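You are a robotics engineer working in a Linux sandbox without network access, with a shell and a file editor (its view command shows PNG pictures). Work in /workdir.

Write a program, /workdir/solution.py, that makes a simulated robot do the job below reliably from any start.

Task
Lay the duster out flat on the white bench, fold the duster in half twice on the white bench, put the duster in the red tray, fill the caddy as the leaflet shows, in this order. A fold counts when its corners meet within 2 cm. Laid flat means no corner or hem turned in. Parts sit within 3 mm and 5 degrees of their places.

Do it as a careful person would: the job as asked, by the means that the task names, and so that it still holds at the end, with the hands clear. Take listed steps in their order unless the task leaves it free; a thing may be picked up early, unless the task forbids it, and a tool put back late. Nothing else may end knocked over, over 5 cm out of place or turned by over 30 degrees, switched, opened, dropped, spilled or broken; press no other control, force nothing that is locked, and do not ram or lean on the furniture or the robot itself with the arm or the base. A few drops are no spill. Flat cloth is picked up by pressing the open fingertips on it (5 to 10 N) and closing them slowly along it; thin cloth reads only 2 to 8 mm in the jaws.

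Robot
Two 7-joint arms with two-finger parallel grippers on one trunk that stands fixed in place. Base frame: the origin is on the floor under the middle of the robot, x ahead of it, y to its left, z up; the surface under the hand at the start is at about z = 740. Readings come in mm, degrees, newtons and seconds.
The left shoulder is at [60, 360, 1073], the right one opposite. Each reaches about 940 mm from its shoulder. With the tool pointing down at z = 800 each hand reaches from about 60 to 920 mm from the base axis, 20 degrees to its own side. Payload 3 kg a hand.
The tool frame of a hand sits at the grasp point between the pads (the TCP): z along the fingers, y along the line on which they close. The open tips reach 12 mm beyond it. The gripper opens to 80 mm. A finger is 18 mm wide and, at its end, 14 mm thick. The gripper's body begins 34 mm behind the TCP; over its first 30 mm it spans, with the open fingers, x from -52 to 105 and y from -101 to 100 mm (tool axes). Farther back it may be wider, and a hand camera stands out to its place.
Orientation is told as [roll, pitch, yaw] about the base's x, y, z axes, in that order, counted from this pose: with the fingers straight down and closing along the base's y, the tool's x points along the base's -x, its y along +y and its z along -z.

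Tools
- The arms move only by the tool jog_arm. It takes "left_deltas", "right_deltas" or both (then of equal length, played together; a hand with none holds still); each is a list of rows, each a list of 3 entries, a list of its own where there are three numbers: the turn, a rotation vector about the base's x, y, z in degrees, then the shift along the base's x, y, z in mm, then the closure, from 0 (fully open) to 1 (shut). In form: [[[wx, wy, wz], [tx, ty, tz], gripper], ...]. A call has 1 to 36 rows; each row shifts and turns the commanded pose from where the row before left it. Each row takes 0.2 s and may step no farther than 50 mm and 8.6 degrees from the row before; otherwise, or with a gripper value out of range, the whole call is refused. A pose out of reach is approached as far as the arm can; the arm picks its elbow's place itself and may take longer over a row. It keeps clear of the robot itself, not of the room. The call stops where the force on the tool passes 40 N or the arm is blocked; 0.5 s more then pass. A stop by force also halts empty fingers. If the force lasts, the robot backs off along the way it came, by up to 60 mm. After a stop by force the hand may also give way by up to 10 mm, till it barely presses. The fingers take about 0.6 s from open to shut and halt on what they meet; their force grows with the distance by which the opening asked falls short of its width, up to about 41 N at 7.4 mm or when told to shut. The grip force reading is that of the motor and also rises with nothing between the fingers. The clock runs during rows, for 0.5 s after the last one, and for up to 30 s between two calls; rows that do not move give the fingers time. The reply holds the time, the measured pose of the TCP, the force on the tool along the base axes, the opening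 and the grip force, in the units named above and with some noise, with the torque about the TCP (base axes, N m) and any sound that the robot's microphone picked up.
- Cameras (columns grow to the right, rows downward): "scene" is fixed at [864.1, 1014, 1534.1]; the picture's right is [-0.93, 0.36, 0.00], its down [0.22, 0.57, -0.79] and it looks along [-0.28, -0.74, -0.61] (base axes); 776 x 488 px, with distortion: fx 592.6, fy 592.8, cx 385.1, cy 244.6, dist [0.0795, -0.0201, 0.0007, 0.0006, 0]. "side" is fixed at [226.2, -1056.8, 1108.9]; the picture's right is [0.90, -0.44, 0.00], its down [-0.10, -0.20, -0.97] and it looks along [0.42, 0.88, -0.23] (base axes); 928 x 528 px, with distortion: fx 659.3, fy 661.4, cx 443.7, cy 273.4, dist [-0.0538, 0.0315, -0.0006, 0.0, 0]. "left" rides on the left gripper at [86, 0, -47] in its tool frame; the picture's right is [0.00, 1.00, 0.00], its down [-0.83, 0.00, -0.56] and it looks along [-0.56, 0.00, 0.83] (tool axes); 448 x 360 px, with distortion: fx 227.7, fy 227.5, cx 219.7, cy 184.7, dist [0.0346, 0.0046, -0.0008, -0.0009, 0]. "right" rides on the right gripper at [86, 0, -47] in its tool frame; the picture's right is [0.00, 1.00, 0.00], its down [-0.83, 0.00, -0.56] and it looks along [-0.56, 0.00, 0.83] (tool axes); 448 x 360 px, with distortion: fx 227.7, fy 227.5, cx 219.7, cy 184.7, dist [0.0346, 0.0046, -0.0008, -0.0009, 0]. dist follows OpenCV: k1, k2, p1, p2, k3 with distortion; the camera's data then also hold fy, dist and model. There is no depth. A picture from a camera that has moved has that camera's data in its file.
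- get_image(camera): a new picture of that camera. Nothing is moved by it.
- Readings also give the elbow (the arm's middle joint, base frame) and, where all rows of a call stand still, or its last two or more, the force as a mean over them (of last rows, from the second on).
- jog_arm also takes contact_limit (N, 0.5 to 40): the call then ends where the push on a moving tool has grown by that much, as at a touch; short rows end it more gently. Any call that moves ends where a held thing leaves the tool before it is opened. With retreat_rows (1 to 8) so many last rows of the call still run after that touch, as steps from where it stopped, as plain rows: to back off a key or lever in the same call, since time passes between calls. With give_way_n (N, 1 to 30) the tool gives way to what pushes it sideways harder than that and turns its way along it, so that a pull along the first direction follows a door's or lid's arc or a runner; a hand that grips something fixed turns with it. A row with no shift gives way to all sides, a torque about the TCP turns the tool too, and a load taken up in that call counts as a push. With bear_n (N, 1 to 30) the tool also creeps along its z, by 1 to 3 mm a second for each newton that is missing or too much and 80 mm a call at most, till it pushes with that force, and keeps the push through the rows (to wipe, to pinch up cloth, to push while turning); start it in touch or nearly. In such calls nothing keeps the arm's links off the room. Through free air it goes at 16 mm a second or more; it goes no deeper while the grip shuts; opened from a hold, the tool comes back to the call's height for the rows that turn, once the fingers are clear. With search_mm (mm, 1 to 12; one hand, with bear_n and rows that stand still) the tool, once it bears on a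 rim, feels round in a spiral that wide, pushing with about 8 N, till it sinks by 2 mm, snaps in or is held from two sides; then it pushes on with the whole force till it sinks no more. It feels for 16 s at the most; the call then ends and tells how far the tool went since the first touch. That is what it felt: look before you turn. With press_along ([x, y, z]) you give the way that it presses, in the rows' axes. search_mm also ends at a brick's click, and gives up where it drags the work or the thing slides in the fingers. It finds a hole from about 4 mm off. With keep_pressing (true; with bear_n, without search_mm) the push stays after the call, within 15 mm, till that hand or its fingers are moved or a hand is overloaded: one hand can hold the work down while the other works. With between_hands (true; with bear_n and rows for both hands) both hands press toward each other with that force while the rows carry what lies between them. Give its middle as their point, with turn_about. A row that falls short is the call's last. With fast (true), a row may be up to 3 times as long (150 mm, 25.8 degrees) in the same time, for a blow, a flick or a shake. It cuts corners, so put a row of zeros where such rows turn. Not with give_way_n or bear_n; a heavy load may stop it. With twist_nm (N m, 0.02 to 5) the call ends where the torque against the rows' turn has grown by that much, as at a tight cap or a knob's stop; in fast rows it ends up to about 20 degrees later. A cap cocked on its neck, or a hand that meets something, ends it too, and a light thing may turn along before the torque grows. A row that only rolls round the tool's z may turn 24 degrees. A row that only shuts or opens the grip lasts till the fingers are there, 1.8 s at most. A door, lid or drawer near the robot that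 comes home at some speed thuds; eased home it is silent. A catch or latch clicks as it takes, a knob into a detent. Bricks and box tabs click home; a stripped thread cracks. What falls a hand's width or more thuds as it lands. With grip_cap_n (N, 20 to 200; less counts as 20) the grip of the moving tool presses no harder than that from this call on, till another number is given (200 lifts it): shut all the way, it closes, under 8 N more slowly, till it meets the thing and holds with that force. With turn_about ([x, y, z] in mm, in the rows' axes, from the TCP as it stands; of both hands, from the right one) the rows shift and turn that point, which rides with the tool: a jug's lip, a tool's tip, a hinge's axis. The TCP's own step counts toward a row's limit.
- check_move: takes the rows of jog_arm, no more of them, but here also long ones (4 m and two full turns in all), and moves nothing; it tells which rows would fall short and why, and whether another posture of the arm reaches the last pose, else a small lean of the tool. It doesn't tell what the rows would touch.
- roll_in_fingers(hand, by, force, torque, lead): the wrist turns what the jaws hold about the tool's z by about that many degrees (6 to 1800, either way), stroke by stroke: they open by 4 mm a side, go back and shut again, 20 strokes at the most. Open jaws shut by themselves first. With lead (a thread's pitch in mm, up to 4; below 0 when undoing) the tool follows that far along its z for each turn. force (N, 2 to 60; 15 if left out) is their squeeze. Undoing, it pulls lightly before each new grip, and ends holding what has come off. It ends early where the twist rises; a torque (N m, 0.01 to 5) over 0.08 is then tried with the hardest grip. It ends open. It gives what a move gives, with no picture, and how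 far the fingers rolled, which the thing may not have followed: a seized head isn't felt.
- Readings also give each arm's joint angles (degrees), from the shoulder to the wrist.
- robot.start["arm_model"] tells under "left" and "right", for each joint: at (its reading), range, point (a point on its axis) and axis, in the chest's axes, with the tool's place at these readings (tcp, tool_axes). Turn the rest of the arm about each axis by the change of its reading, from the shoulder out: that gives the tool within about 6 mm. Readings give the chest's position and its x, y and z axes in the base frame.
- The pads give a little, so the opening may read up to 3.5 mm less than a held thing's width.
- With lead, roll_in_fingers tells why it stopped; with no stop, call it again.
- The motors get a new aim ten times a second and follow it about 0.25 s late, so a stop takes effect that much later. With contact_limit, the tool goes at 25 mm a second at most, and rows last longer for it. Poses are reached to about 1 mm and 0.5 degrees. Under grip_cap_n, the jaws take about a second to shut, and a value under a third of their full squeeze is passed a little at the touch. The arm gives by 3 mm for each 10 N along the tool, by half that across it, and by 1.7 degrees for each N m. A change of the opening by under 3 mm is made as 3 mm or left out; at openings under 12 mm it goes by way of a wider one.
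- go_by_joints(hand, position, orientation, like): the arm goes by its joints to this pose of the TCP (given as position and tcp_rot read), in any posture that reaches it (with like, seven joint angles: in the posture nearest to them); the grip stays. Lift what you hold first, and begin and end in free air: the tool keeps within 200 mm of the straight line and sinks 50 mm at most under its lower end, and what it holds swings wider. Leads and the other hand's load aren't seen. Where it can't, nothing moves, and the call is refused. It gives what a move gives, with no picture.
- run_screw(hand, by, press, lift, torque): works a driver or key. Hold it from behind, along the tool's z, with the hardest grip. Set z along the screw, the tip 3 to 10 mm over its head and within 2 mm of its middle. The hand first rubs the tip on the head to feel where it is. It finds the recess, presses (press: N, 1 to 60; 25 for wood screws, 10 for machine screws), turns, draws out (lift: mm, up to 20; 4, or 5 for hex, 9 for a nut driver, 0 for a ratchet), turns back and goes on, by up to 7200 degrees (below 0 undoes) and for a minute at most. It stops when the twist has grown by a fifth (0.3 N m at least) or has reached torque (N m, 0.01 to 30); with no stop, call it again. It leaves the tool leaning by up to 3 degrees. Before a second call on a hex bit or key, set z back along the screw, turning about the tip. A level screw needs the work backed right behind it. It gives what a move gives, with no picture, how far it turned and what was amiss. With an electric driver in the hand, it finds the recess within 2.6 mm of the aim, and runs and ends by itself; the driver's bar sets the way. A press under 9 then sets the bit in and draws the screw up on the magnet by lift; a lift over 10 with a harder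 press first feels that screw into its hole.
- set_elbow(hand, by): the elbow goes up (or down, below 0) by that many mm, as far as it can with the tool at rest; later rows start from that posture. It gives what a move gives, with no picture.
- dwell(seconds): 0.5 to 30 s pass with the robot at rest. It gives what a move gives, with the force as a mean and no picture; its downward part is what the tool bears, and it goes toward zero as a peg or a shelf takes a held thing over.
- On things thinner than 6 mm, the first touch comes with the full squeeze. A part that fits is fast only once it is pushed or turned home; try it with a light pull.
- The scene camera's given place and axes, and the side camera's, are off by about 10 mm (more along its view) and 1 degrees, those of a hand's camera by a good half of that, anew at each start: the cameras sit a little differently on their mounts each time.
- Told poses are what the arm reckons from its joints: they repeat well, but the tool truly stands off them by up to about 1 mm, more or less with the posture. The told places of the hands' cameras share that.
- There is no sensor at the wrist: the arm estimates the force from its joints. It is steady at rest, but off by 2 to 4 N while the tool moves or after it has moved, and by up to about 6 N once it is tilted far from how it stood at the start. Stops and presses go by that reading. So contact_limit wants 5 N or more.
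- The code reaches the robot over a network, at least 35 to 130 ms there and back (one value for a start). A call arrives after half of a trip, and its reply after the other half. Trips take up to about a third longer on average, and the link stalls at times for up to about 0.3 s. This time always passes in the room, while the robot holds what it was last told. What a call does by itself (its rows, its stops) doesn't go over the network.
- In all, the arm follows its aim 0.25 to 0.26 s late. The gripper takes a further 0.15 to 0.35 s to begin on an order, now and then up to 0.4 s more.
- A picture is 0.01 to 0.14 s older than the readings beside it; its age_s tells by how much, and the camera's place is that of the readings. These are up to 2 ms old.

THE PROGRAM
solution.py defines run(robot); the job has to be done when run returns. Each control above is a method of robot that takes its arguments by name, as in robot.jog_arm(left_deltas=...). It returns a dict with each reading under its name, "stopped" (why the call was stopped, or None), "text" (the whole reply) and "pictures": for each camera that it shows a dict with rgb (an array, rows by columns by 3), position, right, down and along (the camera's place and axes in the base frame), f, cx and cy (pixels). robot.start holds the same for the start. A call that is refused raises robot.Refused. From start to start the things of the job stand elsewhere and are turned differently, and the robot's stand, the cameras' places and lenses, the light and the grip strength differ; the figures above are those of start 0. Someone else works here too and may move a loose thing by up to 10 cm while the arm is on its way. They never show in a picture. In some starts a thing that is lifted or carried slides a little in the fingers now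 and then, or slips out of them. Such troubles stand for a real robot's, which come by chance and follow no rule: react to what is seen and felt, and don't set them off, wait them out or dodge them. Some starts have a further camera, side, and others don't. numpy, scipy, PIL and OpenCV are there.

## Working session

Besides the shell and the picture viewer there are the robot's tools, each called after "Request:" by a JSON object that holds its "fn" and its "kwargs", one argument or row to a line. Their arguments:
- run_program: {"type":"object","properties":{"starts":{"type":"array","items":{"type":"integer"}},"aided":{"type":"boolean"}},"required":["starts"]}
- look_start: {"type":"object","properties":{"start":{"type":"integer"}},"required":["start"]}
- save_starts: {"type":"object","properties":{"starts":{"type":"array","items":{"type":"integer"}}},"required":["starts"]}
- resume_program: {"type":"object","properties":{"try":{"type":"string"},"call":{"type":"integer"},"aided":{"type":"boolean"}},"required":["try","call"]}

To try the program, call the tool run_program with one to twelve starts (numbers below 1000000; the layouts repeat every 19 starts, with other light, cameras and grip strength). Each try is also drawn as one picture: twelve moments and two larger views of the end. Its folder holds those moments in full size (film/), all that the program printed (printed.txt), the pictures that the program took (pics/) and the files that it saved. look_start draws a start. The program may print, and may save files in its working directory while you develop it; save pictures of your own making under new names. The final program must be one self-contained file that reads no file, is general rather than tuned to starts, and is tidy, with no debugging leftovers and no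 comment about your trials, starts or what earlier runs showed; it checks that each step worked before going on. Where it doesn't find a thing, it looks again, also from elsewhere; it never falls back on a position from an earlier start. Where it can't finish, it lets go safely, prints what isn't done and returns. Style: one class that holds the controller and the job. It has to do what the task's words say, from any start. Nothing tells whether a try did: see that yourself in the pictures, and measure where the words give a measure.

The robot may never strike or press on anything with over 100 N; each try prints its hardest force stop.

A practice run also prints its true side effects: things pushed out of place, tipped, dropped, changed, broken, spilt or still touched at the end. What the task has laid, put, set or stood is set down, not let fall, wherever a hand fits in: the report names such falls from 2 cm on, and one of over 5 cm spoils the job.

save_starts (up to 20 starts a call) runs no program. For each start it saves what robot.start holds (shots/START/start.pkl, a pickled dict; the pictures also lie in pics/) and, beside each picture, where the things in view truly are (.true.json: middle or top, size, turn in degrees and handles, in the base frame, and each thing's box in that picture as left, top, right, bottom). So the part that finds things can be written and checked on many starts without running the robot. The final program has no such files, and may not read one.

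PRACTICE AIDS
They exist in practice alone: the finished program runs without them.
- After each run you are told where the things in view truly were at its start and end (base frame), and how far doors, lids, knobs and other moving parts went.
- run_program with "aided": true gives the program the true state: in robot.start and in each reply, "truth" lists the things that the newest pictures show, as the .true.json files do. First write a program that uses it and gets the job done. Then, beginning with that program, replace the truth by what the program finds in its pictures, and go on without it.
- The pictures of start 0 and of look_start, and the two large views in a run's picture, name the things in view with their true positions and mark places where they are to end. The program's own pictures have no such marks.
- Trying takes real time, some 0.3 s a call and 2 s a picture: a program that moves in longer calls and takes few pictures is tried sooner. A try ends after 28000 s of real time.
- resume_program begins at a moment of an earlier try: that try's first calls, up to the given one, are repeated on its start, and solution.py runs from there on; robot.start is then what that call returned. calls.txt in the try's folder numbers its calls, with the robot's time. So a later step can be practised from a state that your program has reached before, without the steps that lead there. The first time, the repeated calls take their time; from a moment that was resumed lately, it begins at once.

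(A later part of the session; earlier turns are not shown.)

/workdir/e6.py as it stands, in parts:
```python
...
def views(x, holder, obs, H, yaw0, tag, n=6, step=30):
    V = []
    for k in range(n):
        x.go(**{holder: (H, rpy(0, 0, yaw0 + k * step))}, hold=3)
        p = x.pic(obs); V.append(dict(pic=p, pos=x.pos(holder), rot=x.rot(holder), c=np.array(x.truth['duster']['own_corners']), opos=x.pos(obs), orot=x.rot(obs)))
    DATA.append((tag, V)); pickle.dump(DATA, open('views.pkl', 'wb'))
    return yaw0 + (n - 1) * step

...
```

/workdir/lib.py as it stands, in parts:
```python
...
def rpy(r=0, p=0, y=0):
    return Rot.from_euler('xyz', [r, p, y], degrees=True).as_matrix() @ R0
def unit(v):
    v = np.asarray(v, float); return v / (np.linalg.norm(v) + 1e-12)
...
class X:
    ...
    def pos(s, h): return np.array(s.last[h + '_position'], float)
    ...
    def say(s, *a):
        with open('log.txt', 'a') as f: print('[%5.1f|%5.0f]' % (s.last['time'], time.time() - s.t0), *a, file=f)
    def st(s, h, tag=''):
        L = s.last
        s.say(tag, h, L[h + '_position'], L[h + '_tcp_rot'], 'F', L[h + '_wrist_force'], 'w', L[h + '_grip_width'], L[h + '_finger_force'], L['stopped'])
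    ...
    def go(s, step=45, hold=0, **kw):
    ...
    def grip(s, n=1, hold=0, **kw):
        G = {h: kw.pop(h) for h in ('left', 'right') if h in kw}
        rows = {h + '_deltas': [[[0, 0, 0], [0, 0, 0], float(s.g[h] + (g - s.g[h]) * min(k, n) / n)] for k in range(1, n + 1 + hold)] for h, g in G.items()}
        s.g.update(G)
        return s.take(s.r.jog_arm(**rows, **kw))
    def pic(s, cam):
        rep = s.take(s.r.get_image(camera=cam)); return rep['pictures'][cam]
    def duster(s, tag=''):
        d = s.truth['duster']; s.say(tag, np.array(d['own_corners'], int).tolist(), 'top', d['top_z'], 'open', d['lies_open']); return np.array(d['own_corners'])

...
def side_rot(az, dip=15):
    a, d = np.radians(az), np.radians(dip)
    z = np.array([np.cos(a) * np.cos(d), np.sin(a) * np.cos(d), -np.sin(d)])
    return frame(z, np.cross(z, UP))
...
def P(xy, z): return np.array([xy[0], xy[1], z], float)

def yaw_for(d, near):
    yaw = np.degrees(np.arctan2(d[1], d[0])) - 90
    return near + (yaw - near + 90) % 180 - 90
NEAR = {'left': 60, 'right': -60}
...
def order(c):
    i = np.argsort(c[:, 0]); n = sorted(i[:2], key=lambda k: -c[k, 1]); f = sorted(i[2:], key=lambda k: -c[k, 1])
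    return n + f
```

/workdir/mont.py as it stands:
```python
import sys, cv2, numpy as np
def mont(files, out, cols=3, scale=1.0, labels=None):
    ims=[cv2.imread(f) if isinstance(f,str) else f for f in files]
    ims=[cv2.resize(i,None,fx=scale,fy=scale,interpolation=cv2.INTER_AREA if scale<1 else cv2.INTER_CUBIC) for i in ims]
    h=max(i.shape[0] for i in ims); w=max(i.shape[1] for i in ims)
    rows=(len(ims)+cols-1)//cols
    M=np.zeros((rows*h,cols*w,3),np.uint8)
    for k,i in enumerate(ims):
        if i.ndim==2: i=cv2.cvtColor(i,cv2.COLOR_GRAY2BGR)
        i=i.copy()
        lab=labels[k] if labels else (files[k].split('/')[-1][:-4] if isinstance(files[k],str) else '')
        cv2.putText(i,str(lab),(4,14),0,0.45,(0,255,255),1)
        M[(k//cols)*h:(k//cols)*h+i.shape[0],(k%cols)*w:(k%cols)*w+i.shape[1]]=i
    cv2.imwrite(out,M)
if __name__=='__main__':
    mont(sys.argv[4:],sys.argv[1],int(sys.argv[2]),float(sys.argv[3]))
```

```bash
cd /workdir; ls; cat lib.py; cat mk.sh last.sh
```

```text
__pycache__
e1.py
e2.py
e3.py
e4.py
e5.py
e6.py
last.sh
lib.py
mk.sh
mont.py
pics
runs
shots
solution.py
start0
truth.py
v
import time, math, json, pickle
import numpy as np, cv2
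from scipy.spatial.transform import Rotation as Rot

R0 = np.diag([-1.0, 1.0, -1.0])
def rpy(r=0, p=0, y=0):
    return Rot.from_euler('xyz', [r, p, y], degrees=True).as_matrix() @ R0
def unit(v):
    v = np.asarray(v, float); return v / (np.linalg.norm(v) + 1e-12)
def frame(z, y):
    z = unit(z); y = np.asarray(y, float); y = unit(y - z * (y @ z))
    return np.column_stack([np.cross(y, z), y, z])

class X:
    def __init__(s, robot):
        s.r = robot; s.last = robot.start; s.t0 = time.time()
        s.g = {h: (0.0 if robot.start[h + '_grip_width'] > 70 else 1.0 if robot.start[h + '_grip_width'] < 12 else 1 - robot.start[h + '_grip_width'] / 80) for h in ('left', 'right')}
        s.truth = {}
        s.take(robot.start)
    def take(s, rep):
        if 'left_position' in rep: s.last = rep
        for t in rep.get('truth', []) or []:
            s.truth[t['name'] + ('_top' if 'top' in t else '')] = t
        return rep
    def pos(s, h): return np.array(s.last[h + '_position'], float)
    def rot(s, h): return rpy(*s.last[h + '_tcp_rot'])
    def say(s, *a):
        with open('log.txt', 'a') as f: print('[%5.1f|%5.0f]' % (s.last['time'], time.time() - s.t0), *a, file=f)
    def st(s, h, tag=''):
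        L = s.last
        s.say(tag, h, L[h + '_position'], L[h + '_tcp_rot'], 'F', L[h + '_wrist_force'], 'w', L[h + '_grip_width'], L[h + '_finger_force'], L['stopped'])
    def path(s, paths, **kw):
        # paths: hand -> list of (pos, rot, grip)
        rows = {}
        for h, pts in paths.items():
            p, R = s.pos(h), s.rot(h); out = []
            for q, Q, g in pts:
                w = Rot.from_matrix(Q @ R.T).as_rotvec(degrees=True)
                out.append([[float(x) for x in w], [float(x) for x in np.asarray(q) - p], float(g)]); p, R = np.asarray(q, float), Q
                s.g[h] = g
            rows[h] = out
        n = len(next(iter(rows.values())))
        for i in range(0, n, 36):
            rep = s.take(s.r.jog_arm(**{h + '_deltas': v[i:i + 36] for h, v in rows.items()}, **kw))
            if rep['stopped']: s.say('STOP', rep['stopped'][:90]); break
        if not rep['stopped'] and any(np.linalg.norm(s.pos(h) - paths[h][-1][0]) > 8 for h in paths):
            s.say('SHORT', [l for l in rep['text'].split('\n') if not l.startswith(('left_', 'right_', 'chest', 'time', 'truth'))], {h: (s.pos(h), paths[h][-1][0]) for h in paths})
        return rep
    def line(s, a, b, n):
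        w = Rot.from_matrix(b[1] @ a[1].T).as_rotvec()
        return [(a[0] + (b[0] - a[0]) * k / n, Rot.from_rotvec(w * k / n).as_matrix() @ a[1], a[2] + (b[2] - a[2]) * k / n) for k in range(1, n + 1)]
    def go(s, step=45, hold=0, **kw):
        # left=[(pos, rot, grip), ...] waypoints
        W = {h: kw.pop(h) for h in ('left', 'right') if h in kw}
        W = {h: (w if isinstance(w, list) else [w]) for h, w in W.items()}
        cur = {h: (s.pos(h), s.rot(h), s.g[h]) for h in W}; P = {h: [] for h in W}
        for k in range(len(next(iter(W.values())))):
            nx = {}
            for h in W:
                w = tuple(W[h][k]) + (None,) * 3
                nx[h] = (cur[h][0] if w[0] is None else np.array(w[0], float), cur[h][1] if w[1] is None else w[1], cur[h][2] if w[2] is None else w[2])
            n = max(max(1, math.ceil(np.linalg.norm(nx[h][0] - cur[h][0]) / step), math.ceil(np.degrees(Rot.from_matrix(nx[h][1] @ cur[h][1].T).magnitude()) / 8.3)) for h in W)
            for h in W: P[h] += s.line(cur[h], nx[h], n); cur[h] = nx[h]
        for h in W: P[h] += [cur[h]] * hold
        return s.path(P, **kw)
    def grip(s, n=1, hold=0, **kw):
        G = {h: kw.pop(h) for h in ('left', 'right') if h in kw}
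        rows = {h + '_deltas': [[[0, 0, 0], [0, 0, 0], float(s.g[h] + (g - s.g[h]) * min(k, n) / n)] for k in range(1, n + 1 + hold)] for h, g in G.items()}
        s.g.update(G)
        return s.take(s.r.jog_arm(**rows, **kw))
    def pic(s, cam):
        rep = s.take(s.r.get_image(camera=cam)); return rep['pictures'][cam]
    def duster(s, tag=''):
        d = s.truth['duster']; s.say(tag, np.array(d['own_corners'], int).tolist(), 'top', d['top_z'], 'open', d['lies_open']); return np.array(d['own_corners'])

SH = {'left': np.array([60, 360, 1073.]), 'right': np.array([60, -360, 1073.])}
UP = np.array([0, 0, 1.])
def side_rot(az, dip=15):
    a, d = np.radians(az), np.radians(dip)
    z = np.array([np.cos(a) * np.cos(d), np.sin(a) * np.cos(d), -np.sin(d)])
    return frame(z, np.cross(z, UP))
def reach(h, p, R):
    v = np.asarray(p) - 207 * R[:, 2] - SH[h]
    a = v @ R[:, 2]; r = np.linalg.norm(v - a * R[:, 2])
    return math.hypot(a, r - 88)
def down(h, p, yaw, lim=690):
    for t in sorted(range(-18, 19, 2), key=abs):
        R = rpy(0, t, yaw)
        if reach(h, p, R) < lim: return R
    return min((rpy(0, t, yaw) for t in (-18, 18)), key=lambda R: reach(h, p, R))
def P(xy, z): return np.array([xy[0], xy[1], z], float)

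def yaw_for(d, near):
    yaw = np.degrees(np.arctan2(d[1], d[0])) - 90
    return near + (yaw - near + 90) % 180 - 90
NEAR = {'left': 60, 'right': -60}
def pinch2(x, G, w=56, F=7, n=5, near=NEAR):
    # G: hand -> (q inner finger place, d outward)
    g = 1 - w / 80
    R = {h: rpy(0, 0, yaw_for(d, near[h])) for h, (q, d) in G.items()}
    x.go(**{h: [(P(q + d * w / 2, 830), R[h], g), (P(q + d * w / 2, 770), R[h], g), (P(q + d * w / 2, 758), R[h], g)] for h, (q, d) in G.items()})
    x.grip(n=6, bear_n=F, **{h: g for h in G})
    for h in G: x.st(h, 'touch')
    rows = {}
    for h, (q, d) in G.items():
        st = [float(v) for v in -P(d, 0) * w / 2 / n]
        rows[h + '_deltas'] = [[[0, 0, 0], st, float(g + (1 - g) * k / n)] for k in range(1, n + 1)] + [[[0, 0, 0], [0, 0, 0], 1.0]] * 2
        x.g[h] = 1.0
    x.take(x.r.jog_arm(bear_n=F, **rows))
    for h in G: x.st(h, 'pinch')
def release(x, D, z, sweep=40, op=0.75):
    x.grip(**{h: op for h in D})
    x.go(step=12, **{h: [(P(x.pos(h) + d * sweep, z), None), (P(x.pos(h) + d * (sweep + 8), z + 30), None)] for h, d in D.items()})
    x.go(**{h: (x.pos(h) + [-30, 0, 110], None) for h in D})
def look(x, Z, tag):
    x.go(right=(P(Z, 1020) + [20, -10, 0], rpy(0, 25, 0), 0.0), left=([420, 250, 1050], rpy(0, 0, 0), 0.0))
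    x.pic('right'); return x.duster(tag)
def stretch(x, d):
    a, b = x.pos('left'), x.pos('right'); u = unit(a - b); m = (a + b) / 2
    x.go(step=5, contact_limit=5, left=(m + u * d / 2, None), right=(m - u * d / 2, None))
    w = np.linalg.norm(x.pos('left') - x.pos('right')); x.say('stretched', w); return w
def order(c):
    i = np.argsort(c[:, 0]); n = sorted(i[:2], key=lambda k: -c[k, 1]); f = sorted(i[2:], key=lambda k: -c[k, 1])
    return n + f
#!/bin/sh
cat lib.py "$1" > solution.py; python3 -m py_compile solution.py
#!/bin/sh
d=$(ls -d runs/* | tail -1); echo $d; cut -c1-${2:-170} $d/log.txt; tail -3 $d/calls.txt | tr '\n' ';'; tail -5 $d/printed.txt; rm -f v/a.png; python3 mont.py v/a.png 4 0.8 $(ls $d/pics/*.png | grep -v 000_ | tail -${1:-8})
```

```bash
cd /workdir; cat e6.py; cat e5.py; ls runs
```

```text
DATA = []
def views(x, holder, obs, H, yaw0, tag, n=6, step=30):
    V = []
    for k in range(n):
        x.go(**{holder: (H, rpy(0, 0, yaw0 + k * step))}, hold=3)
        p = x.pic(obs); V.append(dict(pic=p, pos=x.pos(holder), rot=x.rot(holder), c=np.array(x.truth['duster']['own_corners']), opos=x.pos(obs), orot=x.rot(obs)))
    DATA.append((tag, V)); pickle.dump(DATA, open('views.pkl', 'wb'))
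    return yaw0 + (n - 1) * step

def unfold(x, Z, first):
    c = x.duster(); q = np.array(x.truth['duster']['centre']) + ([10, -40, 0] if first else 0)
    x.go(right=(P(x.pos('right'), max(900, x.pos('right')[2])), None, 0.2), left=([380, 270, 1130], side_rot(-75, -15), 0))
    pinch2(x, {'right': (q, unit([1, 1, 0]))}, w=64)
    H = np.array([500, -150, 1250.])
    x.go(right=[(P([q[0], -230], 810), None), (P(H, 1000), None), (H, rpy(0, 0, -100))], hold=2); x.st('right')
    if x.last['right_grip_width'] < 0.7: return False
    y0 = views(x, 'right', 'left', H, -100, 'heap', 4, 45); c = x.duster('hang')
    RL = side_rot(-65); k1 = int(np.argmin(c[:, 2]))
    az = np.degrees(np.arctan2(*(c[k1] - H)[1::-1]))
    y = y0 + 115 - az; y = float(np.clip((y + 60 + 180) % 360 - 180 - 60, -200, 100))
    for yy in np.linspace(y0, y, 3)[1:]: x.go(right=(H, rpy(0, 0, yy)))
    c = x.duster('turned'); lo = c[k1] + 18 * unit(H - c[k1])
    x.go(left=[(lo - 100 * RL[:, 2], RL, 0)]); c = x.duster('near')
    lo = c[k1] + 18 * unit(H - c[k1])
    x.go(left=[(lo + 3 * RL[:, 2], RL, 0)], step=30); x.grip(left=1); x.st('left', 'air grasp')
    H = np.array([500, -100, 1250.])
    def drop(h):
        x.go(**{h: [([Z[0] - 100, -200, 1000], rpy(0, 0, 0)), ([Z[0] + 40, -200, 800], None)]}); x.grip(**{h: 0}); x.go(**{h: ([Z[0], -200, 1000], None)}); return False
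    if x.last['left_grip_width'] < 0.7:
        x.go(left=([380, 270, 1130], None, 0)); return drop('right')
    x.grip(right=0)
    x.go(right=[([460, -350, 1270], None), ([380, -470, 1100], side_rot(75, -22))], left=[(x.pos('left') + [0, 0, 60], None), (H, rpy(0, 0, -30))], hold=2)
    y0 = views(x, 'left', 'right', H, -30, 'corner'); c = x.duster('corner hang')
    k2 = max(((k1 + 1) % 4, (k1 + 3) % 4), key=lambda k: np.linalg.norm((c[k] - H)[:2]))
    az = np.degrees(np.arctan2(*(c[k2] - H)[1::-1]))
    y = y0 - 105 - az; y = float(np.clip((y - 50 + 180) % 360 - 180 + 50, -120, 220)); x.say('yaw', y)
    for yy in np.linspace(y0, y, 3)[1:]: x.go(left=(H, rpy(0, 0, yy)))
    RR = side_rot(75, 10)
    q = c[k2] + 12 * unit(H - c[k2]); r = np.linalg.norm((q - H)[:2])
    x.go(right=[(P(H, q[2]) - (r + 90) * RR[:, 2], RR, 0)]); c = x.duster('turned')
    q = c[k2] + 14 * unit(H - c[k2]) + 10 * unit(P((H - c[k2])[:2], 0))
    x.go(right=[(q - 50 * RR[:, 2], RR, 0), (q, RR, 0)], step=35); x.grip(right=1); x.st('right', 'side grasp'); x.duster('side')
    if x.last['right_grip_width'] < 0.7:
        x.go(right=([380, -470, 1100], None, 0)); return drop('left')
    x.go(step=30, left=[([490, Z[1] + 130, 1200], None), ([490, Z[1] + 120, 1110], None)], right=[([490, Z[1] - 80, 1070], side_rot(90, 40)), ([490, Z[1] - 120, 1110], side_rot(90, 75))], hold=2); x.duster('two')
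    w = stretch(x, 315)
    lay(x, Z, w - 5, 20, 762); release(x, {'left': np.array([1., 0, 0]), 'right': np.array([1., 0, 0])}, 760)
    return True

def lay(x, Z, w, s, z):
    def both(xx, z): return dict(left=([xx, Z[1] + w / 2, z], None), right=([xx, Z[1] - w / 2, z], None))
    xe = Z[0] + 165 - s
    W = [both(xe - 360, 1100), both(xe - 320, 1030), both(xe - 130, 830), both(xe - 40, max(z, 778)), both(xe, z)]
    x.go(step=30, left=[k['left'] for k in W], right=[k['right'] for k in W])

def pinch3(x, G, shut, w=56, F=7, n=5):
    g = 1 - w / 80
    R = {h: rpy(0, 0, yaw_for(d, NEAR[h])) for h, (q, d) in G.items()}
    x.go(**{h: [(P(q + d * w / 2, 800), R[h], g), (P(q + d * w / 2, 757), R[h], g)] for h, (q, d) in G.items()}, step=40)
    x.grip(n=6, bear_n=F, **{h: g for h in G})
    rows = {}
    for h, (q, d) in G.items():
        st = [float(v) for v in -P(d, 0) * w / 2 / n]
        rows[h + '_deltas'] = [[[0, 0, 0], st, float(g + (shut - g) * k / n)] for k in range(1, n + 1)] + [[[0, 0, 0], [0, 0, 0], shut]] * 2
        x.g[h] = shut
    x.take(x.r.jog_arm(bear_n=F, **rows))

def cycle(x, Z, rng):
    c = x.duster(); c[:, 2] = 0; o = order(c); nl, nr, fl, fr = c[o]
    v = unit(nl - nr); u = np.array([v[1], -v[0], 0]); K = {'left': o[0], 'right': o[1]}
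    shut = float(rng.choice([1.0, 0.985])); rel = str(rng.choice(list('ABCD')))
    var = {}; todo = ['left', 'right']; tip = {}
    for attempt in range(3):
        c = np.array(x.truth['duster']['own_corners']); G = {}
        for h in todo:
            sg = 1 if h == 'left' else -1
            s = int(rng.choice([16, 22, 30])); kind = str(rng.choice(['p12', 'p22', 'diag'])); var[h] = (s, kind)
            if kind == 'diag': d = unit(-u + sg * v); G[h] = (c[K[h]] - d * (s + 8), d)
            else: G[h] = (c[K[h]] + s * u - sg * int(kind[1:]) * v, -u)
        pinch3(x, G, shut)
        x.go(**{h: (x.pos(h) + [8, 0, 30], None) for h in todo})
        c = np.array(x.truth['duster']['own_corners'])
        for h in list(todo):
            tip[h] = (c[K[h]] - x.pos(h)); t = tip[h]; w = x.last[h + '_grip_width']
            ok = w > 0.6 and t[2] > -34
            x.say('PINCH', json.dumps(dict(h=h, s=var[h][0], kind=var[h][1], shut=shut, ok=bool(ok), w=w, f=x.last[h + '_finger_force'], out=round(float(t @ G[h][1])), z=round(float(t[2])))))
            if ok: todo.remove(h)
        if not todo: break
        x.grip(**{h: 0.3 for h in todo})
    else:
        x.grip(left=0.3, right=0.3); x.go(left=(x.pos('left') + [0, 0, 150], None), right=(x.pos('right') + [0, 0, 150], None)); return
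    w = min(np.linalg.norm(x.pos('left') - x.pos('right')), 310)
    x.go(step=45, left=([470, Z[1] + w / 2, 1100], None), right=([470, Z[1] - w / 2, 1100], None))
    z = dict(A=760, B=759, C=775, D=759)[rel]
    lay(x, Z, w, 24, z); p = {h: x.pos(h) for h in K}; held = {h: x.last[h + '_grip_width'] for h in K}
    U = np.array([1., 0, 0])
    if rel in 'AC':
        x.grip(left=0.1, right=0.1); x.go(**{h: (p[h] + [0, 0, 90], None) for h in K})
    else:
        op = 0.75 if rel == 'B' else 0.4
        x.grip(left=op, right=op)
        x.go(step=12, **{h: [(P(p[h], 757), None), (P(p[h] + U * (30 if rel == 'B' else 45), 757), None), (P(p[h] + U * (30 if rel == 'B' else 45), 790), None)] for h in K})
        x.go(**{h: (p[h] + [0, 0, 90], None) for h in K})
    c = x.duster('cycle')
    for h, far in zip(('left', 'right'), o[2:]):
        k = K[h]; kk = [j for j in ((k + 1) % 4, (k + 3) % 4) if j not in K.values()][0]
        x.say('REL', json.dumps(dict(h=h, s=var[h][0], kind=var[h][1], shut=shut, rel=rel, held=held[h], tipz=round(float(tip[h][2])), d=(c[k] - P(p[h], 741)).round().tolist(), side=round(float(np.linalg.norm((c[k] - c[kk])[:2]))), open=x.truth['duster']['lies_open'])))

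def run(robot):
    x = X(robot); rng = np.random.default_rng(int(x.pos('left').sum() * 10))
    B = np.array(x.truth['white bench_top']['top']); T = np.array(x.truth['red tray']['centre'])
    Z = np.array([max(B[0] - 340 + 182, 540), -215.])
    g = T + [-119, 0, 0]; R = rpy(0, 0, -90)
    x.go(right=(P(g, 830), R, 0.5), left=([380, 270, 1130], side_rot(-75, -15)))
    x.go(right=(P(g, 761), R), step=25); x.grip(right=1)
    x.go(right=[(P(g + [40, -70, 0], 762), R), (P([B[0] + 85, g[1] - 70], 762), R)], step=30)
    x.grip(right=0.5); x.go(right=(x.pos('right') + [-20, 0, 150], R))
    first = True
    while time.time() - x.t0 < 1000:
        if x.truth['duster']['centre'][2] < 700: return
        c = np.array(x.truth['duster']['own_corners']); o = order(c)
        if x.truth['duster']['lies_open'] < 0.7 or np.linalg.norm(c[o[0]] - c[o[1]]) < 270:
            if unfold(x, Z, first):
                DATA.append(('table', look(x, Z, 'first lay'))); x.go(left=([450, 0, 950], rpy(0, 0, 60)), right=([450, -350, 950], rpy(0, 0, -60)))
            first = False
        else: cycle(x, Z, rng)

def fold1(x, s=32, lat=16):
    c = x.duster(); c[:, 2] = 0; nl, nr, fl, fr = c[order(c)]
    u = unit(fl - nl + fr - nr); v = unit(nl - nr)
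    pinch2(x, {'left': (nl + s * u - lat * v, -u), 'right': (nr + s * u + lat * v, -u)})
    x.duster('pinched')
    if min(x.last['left_grip_width'], x.last['right_grip_width']) < 1: return False
    a = {'left': x.pos('left'), 'right': x.pos('right')}
    b = {'left': P(fl - s * u - lat * v, 761), 'right': P(fr - s * u + lat * v, 761)}
    x.go(step=25, **{h: [(a[h] + (b[h] - a[h]) * t + UP * z, None) for t, z in ((0.08, 35), (0.45, 120), (0.6, 115))] for h in a})
    x.pic('left'); x.pic('right'); x.duster('mid')
    x.go(step=20, **{h: [(a[h] + (b[h] - a[h]) * t + UP * z, None) for t, z in ((0.95, 25), (1, 0))] for h in a}, hold=1)
    x.st('left'); x.st('right'); x.duster('put'); x.pic('right')
    release(x, {'left': u, 'right': u}, 760)
    return True

def run(robot):
    x = X(robot)
    Z = np.array([590, -215.])
    c = x.duster(); c[:, 2] = 0; nl, nr, fl, fr = c[order(c)]
    u = unit(fl - nl + fr - nr); v = unit(nl - nr); s = 32; lat = 16
    pinch2(x, {'left': (nl + s * u - lat * v, -u), 'right': (nr + s * u + lat * v, -u)})
    x.duster('pinched')
    if min(x.last['left_grip_width'], x.last['right_grip_width']) < 1: return
    w = np.linalg.norm(x.pos('left') - x.pos('right'))
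    def both(xx, z): return dict(left=([xx, Z[1] + w / 2, z], None), right=([xx, Z[1] - w / 2, z], None))
    x.go(step=35, **both(500, 900)); x.go(step=35, **both(480, 1110)); x.pic('left'); x.pic('right'); x.duster('hang')
    xe = Z[0] + 165 - s
    W = [both(xe - 370, 1100), both(xe - 330, 1030), both(xe - 130, 830), both(xe - 40, 775), both(xe, 759)]
    x.go(step=25, left=[k['left'] for k in W], right=[k['right'] for k in W]); x.duster('laid'); x.st('left'); x.st('right')
    u = np.array([1., 0, 0])
    release(x, {'left': u, 'right': u}, 758)
    look(x, Z, 'relaid')
    fold1(x)
    look(x, Z + [60, 0], 'fold1')
002_start0
003_start0
003_start1
003_start3
003_start8
004_start0
004_start1
004_start17
004_start5
004_start8
005_start5
006_start5
007_start0
007_start1
007_start11
007_start12
007_start13
007_start14
007_start4
007_start5
007_start6
007_start7
007_start8
007_start9
```

View /workdir/start0/pics/000_scene.png

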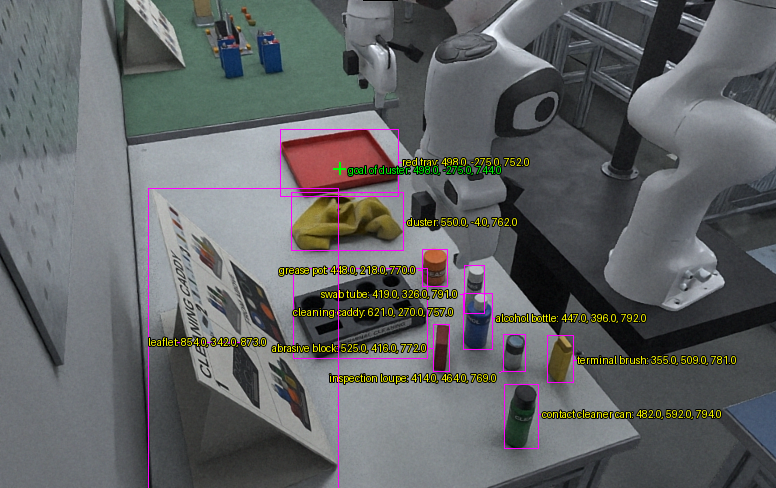

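```bash
cd /workdir; cat > /tmp/a.py <<'E'
import pickle,glob,numpy as np
np.set_printoptions(suppress=True,precision=0,linewidth=200)
for f in sorted(glob.glob('runs/007*/views.pkl')):
    D=pickle.load(open(f,'rb'))
    for i,(tag,V) in enumerate(D):
        if tag!='corner': continue
        v=V[0]; c=(v['c']-v['pos'])
        k=np.argmin(np.linalg.norm(c,axis=1)); 
        o=[k,(k+1)%4,(k+3)%4,(k+2)%4]
        L=c[o]@v['rot']
        print(f[9:-10],i,L.round().astype(int).tolist(),'BD',int(np.linalg.norm(L[1]-L[2])), v['pos'])
E
python3 /tmp/a.py; python3 -c "
import json;print([t for t in json.load(open('/workdir/shots/0/pics/000_scene.true.json'))['things'] if 'dust' in t['name']])" 2>&1 | cut -c1-900; python3 -c "
import pickle;s=pickle.load(open('/workdir/shots/0/start.pkl','rb'));print(s.keys());print(s['arm_model'])"
```

```text
start0 1 [[-13, -1, -4], [-8, -81, 295], [-2, -19, 295], [28, 27, 439]] BD 62 [ 500. -100. 1250.]
start0 4 [[-17, 1, -10], [-174, 156, 145], [-173, 174, 63], [-276, 102, 213]] BD 83 [ 491. -116. 1115.]
start0 6 [[-24, -2, -4], [-36, 85, 246], [-10, 7, 28], [-79, 87, 278]] BD 233 [ 502. -104. 1230.]
start1 1 [[3, -16, 18], [20, -39, 334], [-45, -35, 291], [60, 56, 451]] BD 77 [ 500. -100. 1250.]
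start1 3 [[-16, 0, -4], [31, -4, 308], [38, 49, 287], [-4, 51, 440]] BD 57 [ 500. -100. 1250.]
start1 6 [[-1, 6, -23], [41, -91, 278], [-30, 34, 294], [16, -5, 436]] BD 144 [ 500. -101. 1251.]
start11 3 [[-17, 0, -4], [-45, 25, 321], [-48, 33, 285], [50, 12, 442]] BD 36 [ 500. -100. 1250.]
start11 6 [[-4, 0, -12], [-20, 53, 302], [-47, 9, 293], [-77, 110, 409]] BD 52 [ 496.  -99. 1225.]
start12 1 [[-21, 2, 7], [37, -65, 304], [-49, 22, 261], [69, 3, 420]] BD 129 [ 500. -100. 1250.]
start13 1 [[-16, 1, 4], [-47, -12, 272], [-12, -1, 288], [31, -57, 424]] BD 40 [ 500. -100. 1250.]
start14 2 [[-16, 0, 23], [5, -6, 34], [-20, 53, 333], [52, 84, 288]] BD 305 [ 500. -101. 1250.]
start4 3 [[-17, 1, -3], [24, -39, 316], [8, -58, 271], [67, 8, 439]] BD 51 [ 500. -100. 1250.]
start5 1 [[2, -14, 18], [104, 25, 276], [-42, 3, 258], [34, 12, 422]] BD 149 [ 499. -100. 1250.]
start5 4 [[-17, -1, -6], [-32, -73, 273], [-27, -64, 273], [45, 21, 421]] BD 10 [ 500. -101. 1250.]
start6 1 [[-16, 0, -3], [41, -64, 310], [14, -29, 259], [1, 46, 430]] BD 67 [ 501. -100. 1249.]
start7 3 [[-19, -1, -3], [7, 40, 276], [-33, -30, 280], [8, 37, 433]] BD 80 [ 500. -100. 1250.]
start7 5 [[-15, -3, -27], [65, -20, 285], [-22, -9, 280], [25, 70, 404]] BD 87 [ 500. -100. 1250.]
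start8 2 [[-15, 2, -15], [-9, -20, 289], [-24, 30, 272], [76, -37, 417]] BD 54 [ 500. -100. 1250.]
start9 1 [[-19, 0, 13], [-28, 41, 330], [-53, -29, 292], [-19, -44, 463]] BD 83 [ 500. -100. 1250.]
[{'name': 'duster', 'centre': [550.0, -4.0, 762.0], 'corners': [[452.0, 65.0, 750.0], [515.0, -110.0, 741.0], [656.0, -66.0, 744.0], [669.0, 41.0, 741.0]], 'top_z': 815.0, 'own_corners': [[452.0, 65.0, 750.0], [511.0, -35.0, 742.0], [512.0, -84.0, 755.0], [622.0, 50.0, 741.0]], 'lies_open': 0.28, 'box': [291, 192, 403, 250]}]
dict_keys(['stopped', 'text', 'time', 'left_position', 'left_tcp_rot', 'left_wrist_force', 'left_torque', 'left_grip_width', 'left_finger_force', 'left_joint angles', 'left_elbow', 'right_position', 'right_tcp_rot', 'right_wrist_force', 'right_torque', 'right_grip_width', 'right_finger_force', 'right_joint angles', 'right_elbow', 'chest position', 'chest axes', 'pictures', 'arm_model'])
{'left': {'at': [-6.95, -7.24, 0.54, 138.09, 0.09, 49.2, -6.42], 'range': [[-164.0, 164.0], [-99.0, 99.0], [-164.0, 164.0], [6.0, 174.0], [-164.0, 164.0], [-33.0, 179.0], [-209.0, 119.0]], 'point': [[60.0, 360.0, 0.0], [60.0, 360.0, 0.0], [20.5, 355.2, 313.5], [101.8, 364.3, 323.9], [444.1, 403.0, 135.1], [444.1, 403.0, 135.1], [531.4, 412.9, 28.0]], 'axis': [[0.0, 0.0, -1.0], [-0.1209, 0.9927, 0.0], [0.125, 0.0152, -0.992], [-0.1117, 0.9937, 0.0012], [-0.7516, -0.0853, 0.6541], [-0.1128, 0.9936, -0.0001], [0.0009, 0.0002, 1.0]], 'slides': [False, False, False, False, False, False, False], 'tcp': [531.3, 412.9, -72.0], 'tool_axes': [[-1.0, -0.001, 0.0009], [-0.001, 1.0, -0.0002], [-0.0009, -0.0002, -1.0]]}, 'right': {'at': [26.92, -2.67, 7.98, 129.05, 0.47, 53.6, 34.74], 'range': [[-164.0, 164.0], [-99.0, 99.0], [-164.0, 164.0], [6.0, 174.0], [-164.0, 164.0], [-33.0, 179.0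], [-209.0, 119.0]], 'point': [[60.0, -360.0, 0.0], [60.0, -360.0, 0.0], [46.9, -366.7, 315.7], [114.4, -319.5, 319.5], [408.7, -115.5, 158.0], [408.7, -115.5, 158.0], [481.1, -65.5, 51.0]], 'axis': [[0.0, 0.0, 1.0], [-0.4528, 0.8916, 0.0], [-0.0416, -0.0211, 0.9989], [-0.5721, 0.8202, -0.0065], [0.6623, 0.4573, -0.5935], [-0.5681, 0.8229, 0.0001], [-0.0001, 0.0, -1.0]], 'slides': [False, False, False, False, False, False, False], 'tcp': [481.1, -65.5, -49.0], 'tool_axes': [[-1.0, 0.002, 0.0001], [0.002, 1.0, 0.0], [-0.0001, 0.0, -1.0]]}}
```

```bash
cd /workdir; cat > /tmp/a.py <<'E'
import pickle,glob,numpy as np,cv2
def proj(p,X):
    d=X-np.array(p['position']); z=d@np.array(p['along'])
    return np.c_[p['cx']+p['f']*(d@np.array(p['right']))/z, p['cy']+p['f']*(d@np.array(p['down']))/z]
rows=[]
for f,i in [('0',1),('1',3),('13',1),('6',1),('7',3)]:
    tag,V=pickle.load(open(f'runs/007_start{f}/views.pkl','rb'))[i]
    r=[]
    for v in V:
        im=np.ascontiguousarray(v['pic']['rgb'][:,:,::-1])
        for q in proj(v['pic'],v['c']): cv2.circle(im,(int(q[0]),int(q[1])),5,(0,0,255),1)
        r.append(im[:,100:340])
    rows.append(np.hstack(r))
cv2.imwrite('v/a.png',np.vstack(rows[:4]))
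E
python3 /tmp/a.py
```

```text
(no output)
```

View /workdir/v/a.png

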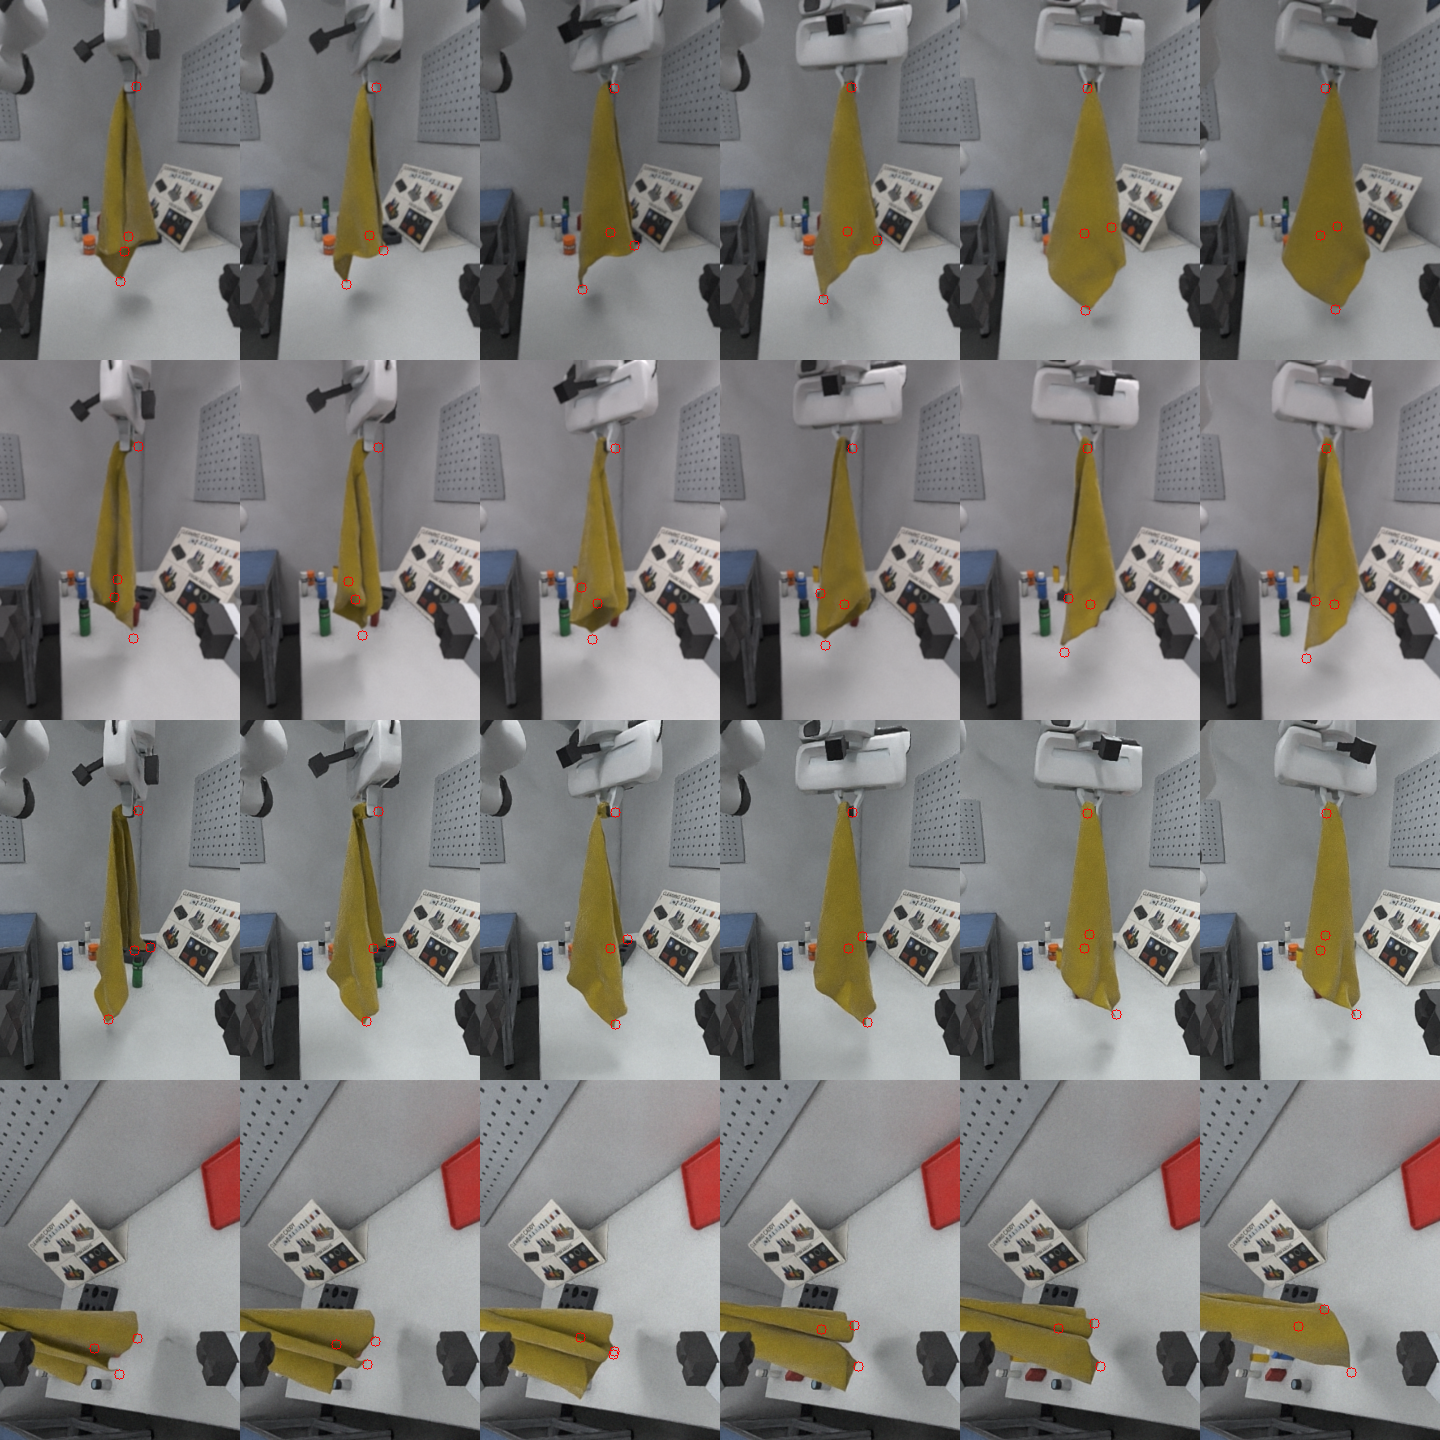

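```bash
cd /workdir
sed -i "s/^NEAR = .*/NEAR = {'left': -90, 'right': 80}/" lib.py
cat > e7.py <<'E'

def pinch(x, G, w=50, F=7, n=5, tilt=None):
    # G: hand -> (middle, closing direction)
    g = 1 - w / 80
    R = {h: rpy(0, 0, yaw_for(d, NEAR[h])) for h, (q, d) in G.items()}
    x.go(**{h: [(P(q, 830), R[h], g), (P(q, 760), R[h], g)] for h, (q, d) in G.items()}, step=40)
    x.grip(n=5, bear_n=F, **{h: g for h in G})
    for h in G: x.st(h, 'touch')
    x.grip(n=n, hold=2, bear_n=F, **{h: 1.0 for h in G})
    for h in G: x.st(h, 'pinch')

def run(robot):
    x = X(robot)
    c = x.duster(); c[:, 2] = 0; nl, nr, fl, fr = c[order(c)]
    u = unit(fl - nl + fr - nr); v = unit(nl - nr)
    a, b = (nl + fl) / 2 - 16 * v, (nr + fr) / 2 + 16 * v
    x.go(left=(P(a, 950), rpy(0, 0, -90)), right=(P(b, 950), rpy(0, 0, 90)))
    x.say(x.last['left_joint angles'], x.last['right_joint angles'])
    pinch(x, {'left': (a, u), 'right': (b, u)}); x.duster('pinched')
    w = np.linalg.norm(a - b); m = (a + b) / 2
    def both(xx, z): return dict(left=([xx, m[1] + w / 2, z], None), right=([xx, m[1] - w / 2, z], None))
    x.go(step=30, **both(m[0], 960), hold=2); x.duster('hang'); x.pic('left'); x.pic('scene')
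    xe = 640
    W = [both(xe - 210, 950), both(xe - 170, 890), both(xe - 70, 800), both(xe - 25, 772), both(xe, 763)]
    x.go(step=25, left=[k['left'] for k in W], right=[k['right'] for k in W]); x.duster('laid'); x.pic('left')
    x.grip(left=0.6, right=0.6)
    x.go(left=(x.pos('left') + [10, 0, 60], None), right=(x.pos('right') + [10, 0, 60], None)); x.pic('left'); x.pic('right')
    x.go(left=([420, 250, 1050], None, 0), right=([560, -300, 1000], rpy(0, 15, 90), 0)); x.pic('right')
    c = x.duster('fold1'); m = c.mean(0) + [82, 0, 0]
    x.go(left=([470, 20, 860], side_rot(-70, 15), 0))
    pinch(x, {'right': (m, np.array([0, 1., 0]))}, w=56); x.pic('left')
    x.go(step=25, right=(P(m, 860), None)); x.pic('left'); x.duster('up')
    x.go(step=25, right=(P(m, 960), None), hold=2); x.pic('left'); x.duster('hang'); x.pic('scene')
    x.go(step=25, right=[(P(m + [0, 80, 0], 950), None), (P(m + [0, 40, 0], 890), None), (P(m + [0, -60, 0], 800), None), (P(m + [0, -105, 0], 775), None), (P(m + [0, -130, 0], 767), None)]); x.pic('left'); x.duster('laid')
    x.grip(right=0.6); x.go(right=(x.pos('right') + [0, -10, 60], None)); x.pic('left')
    x.go(right=(P(m, 950) + [0, -60, 0], rpy(0, 20, 0), 0)); x.pic('right'); x.duster('fold2')
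E
./mk.sh e7.py
```

```text
(no output)
```

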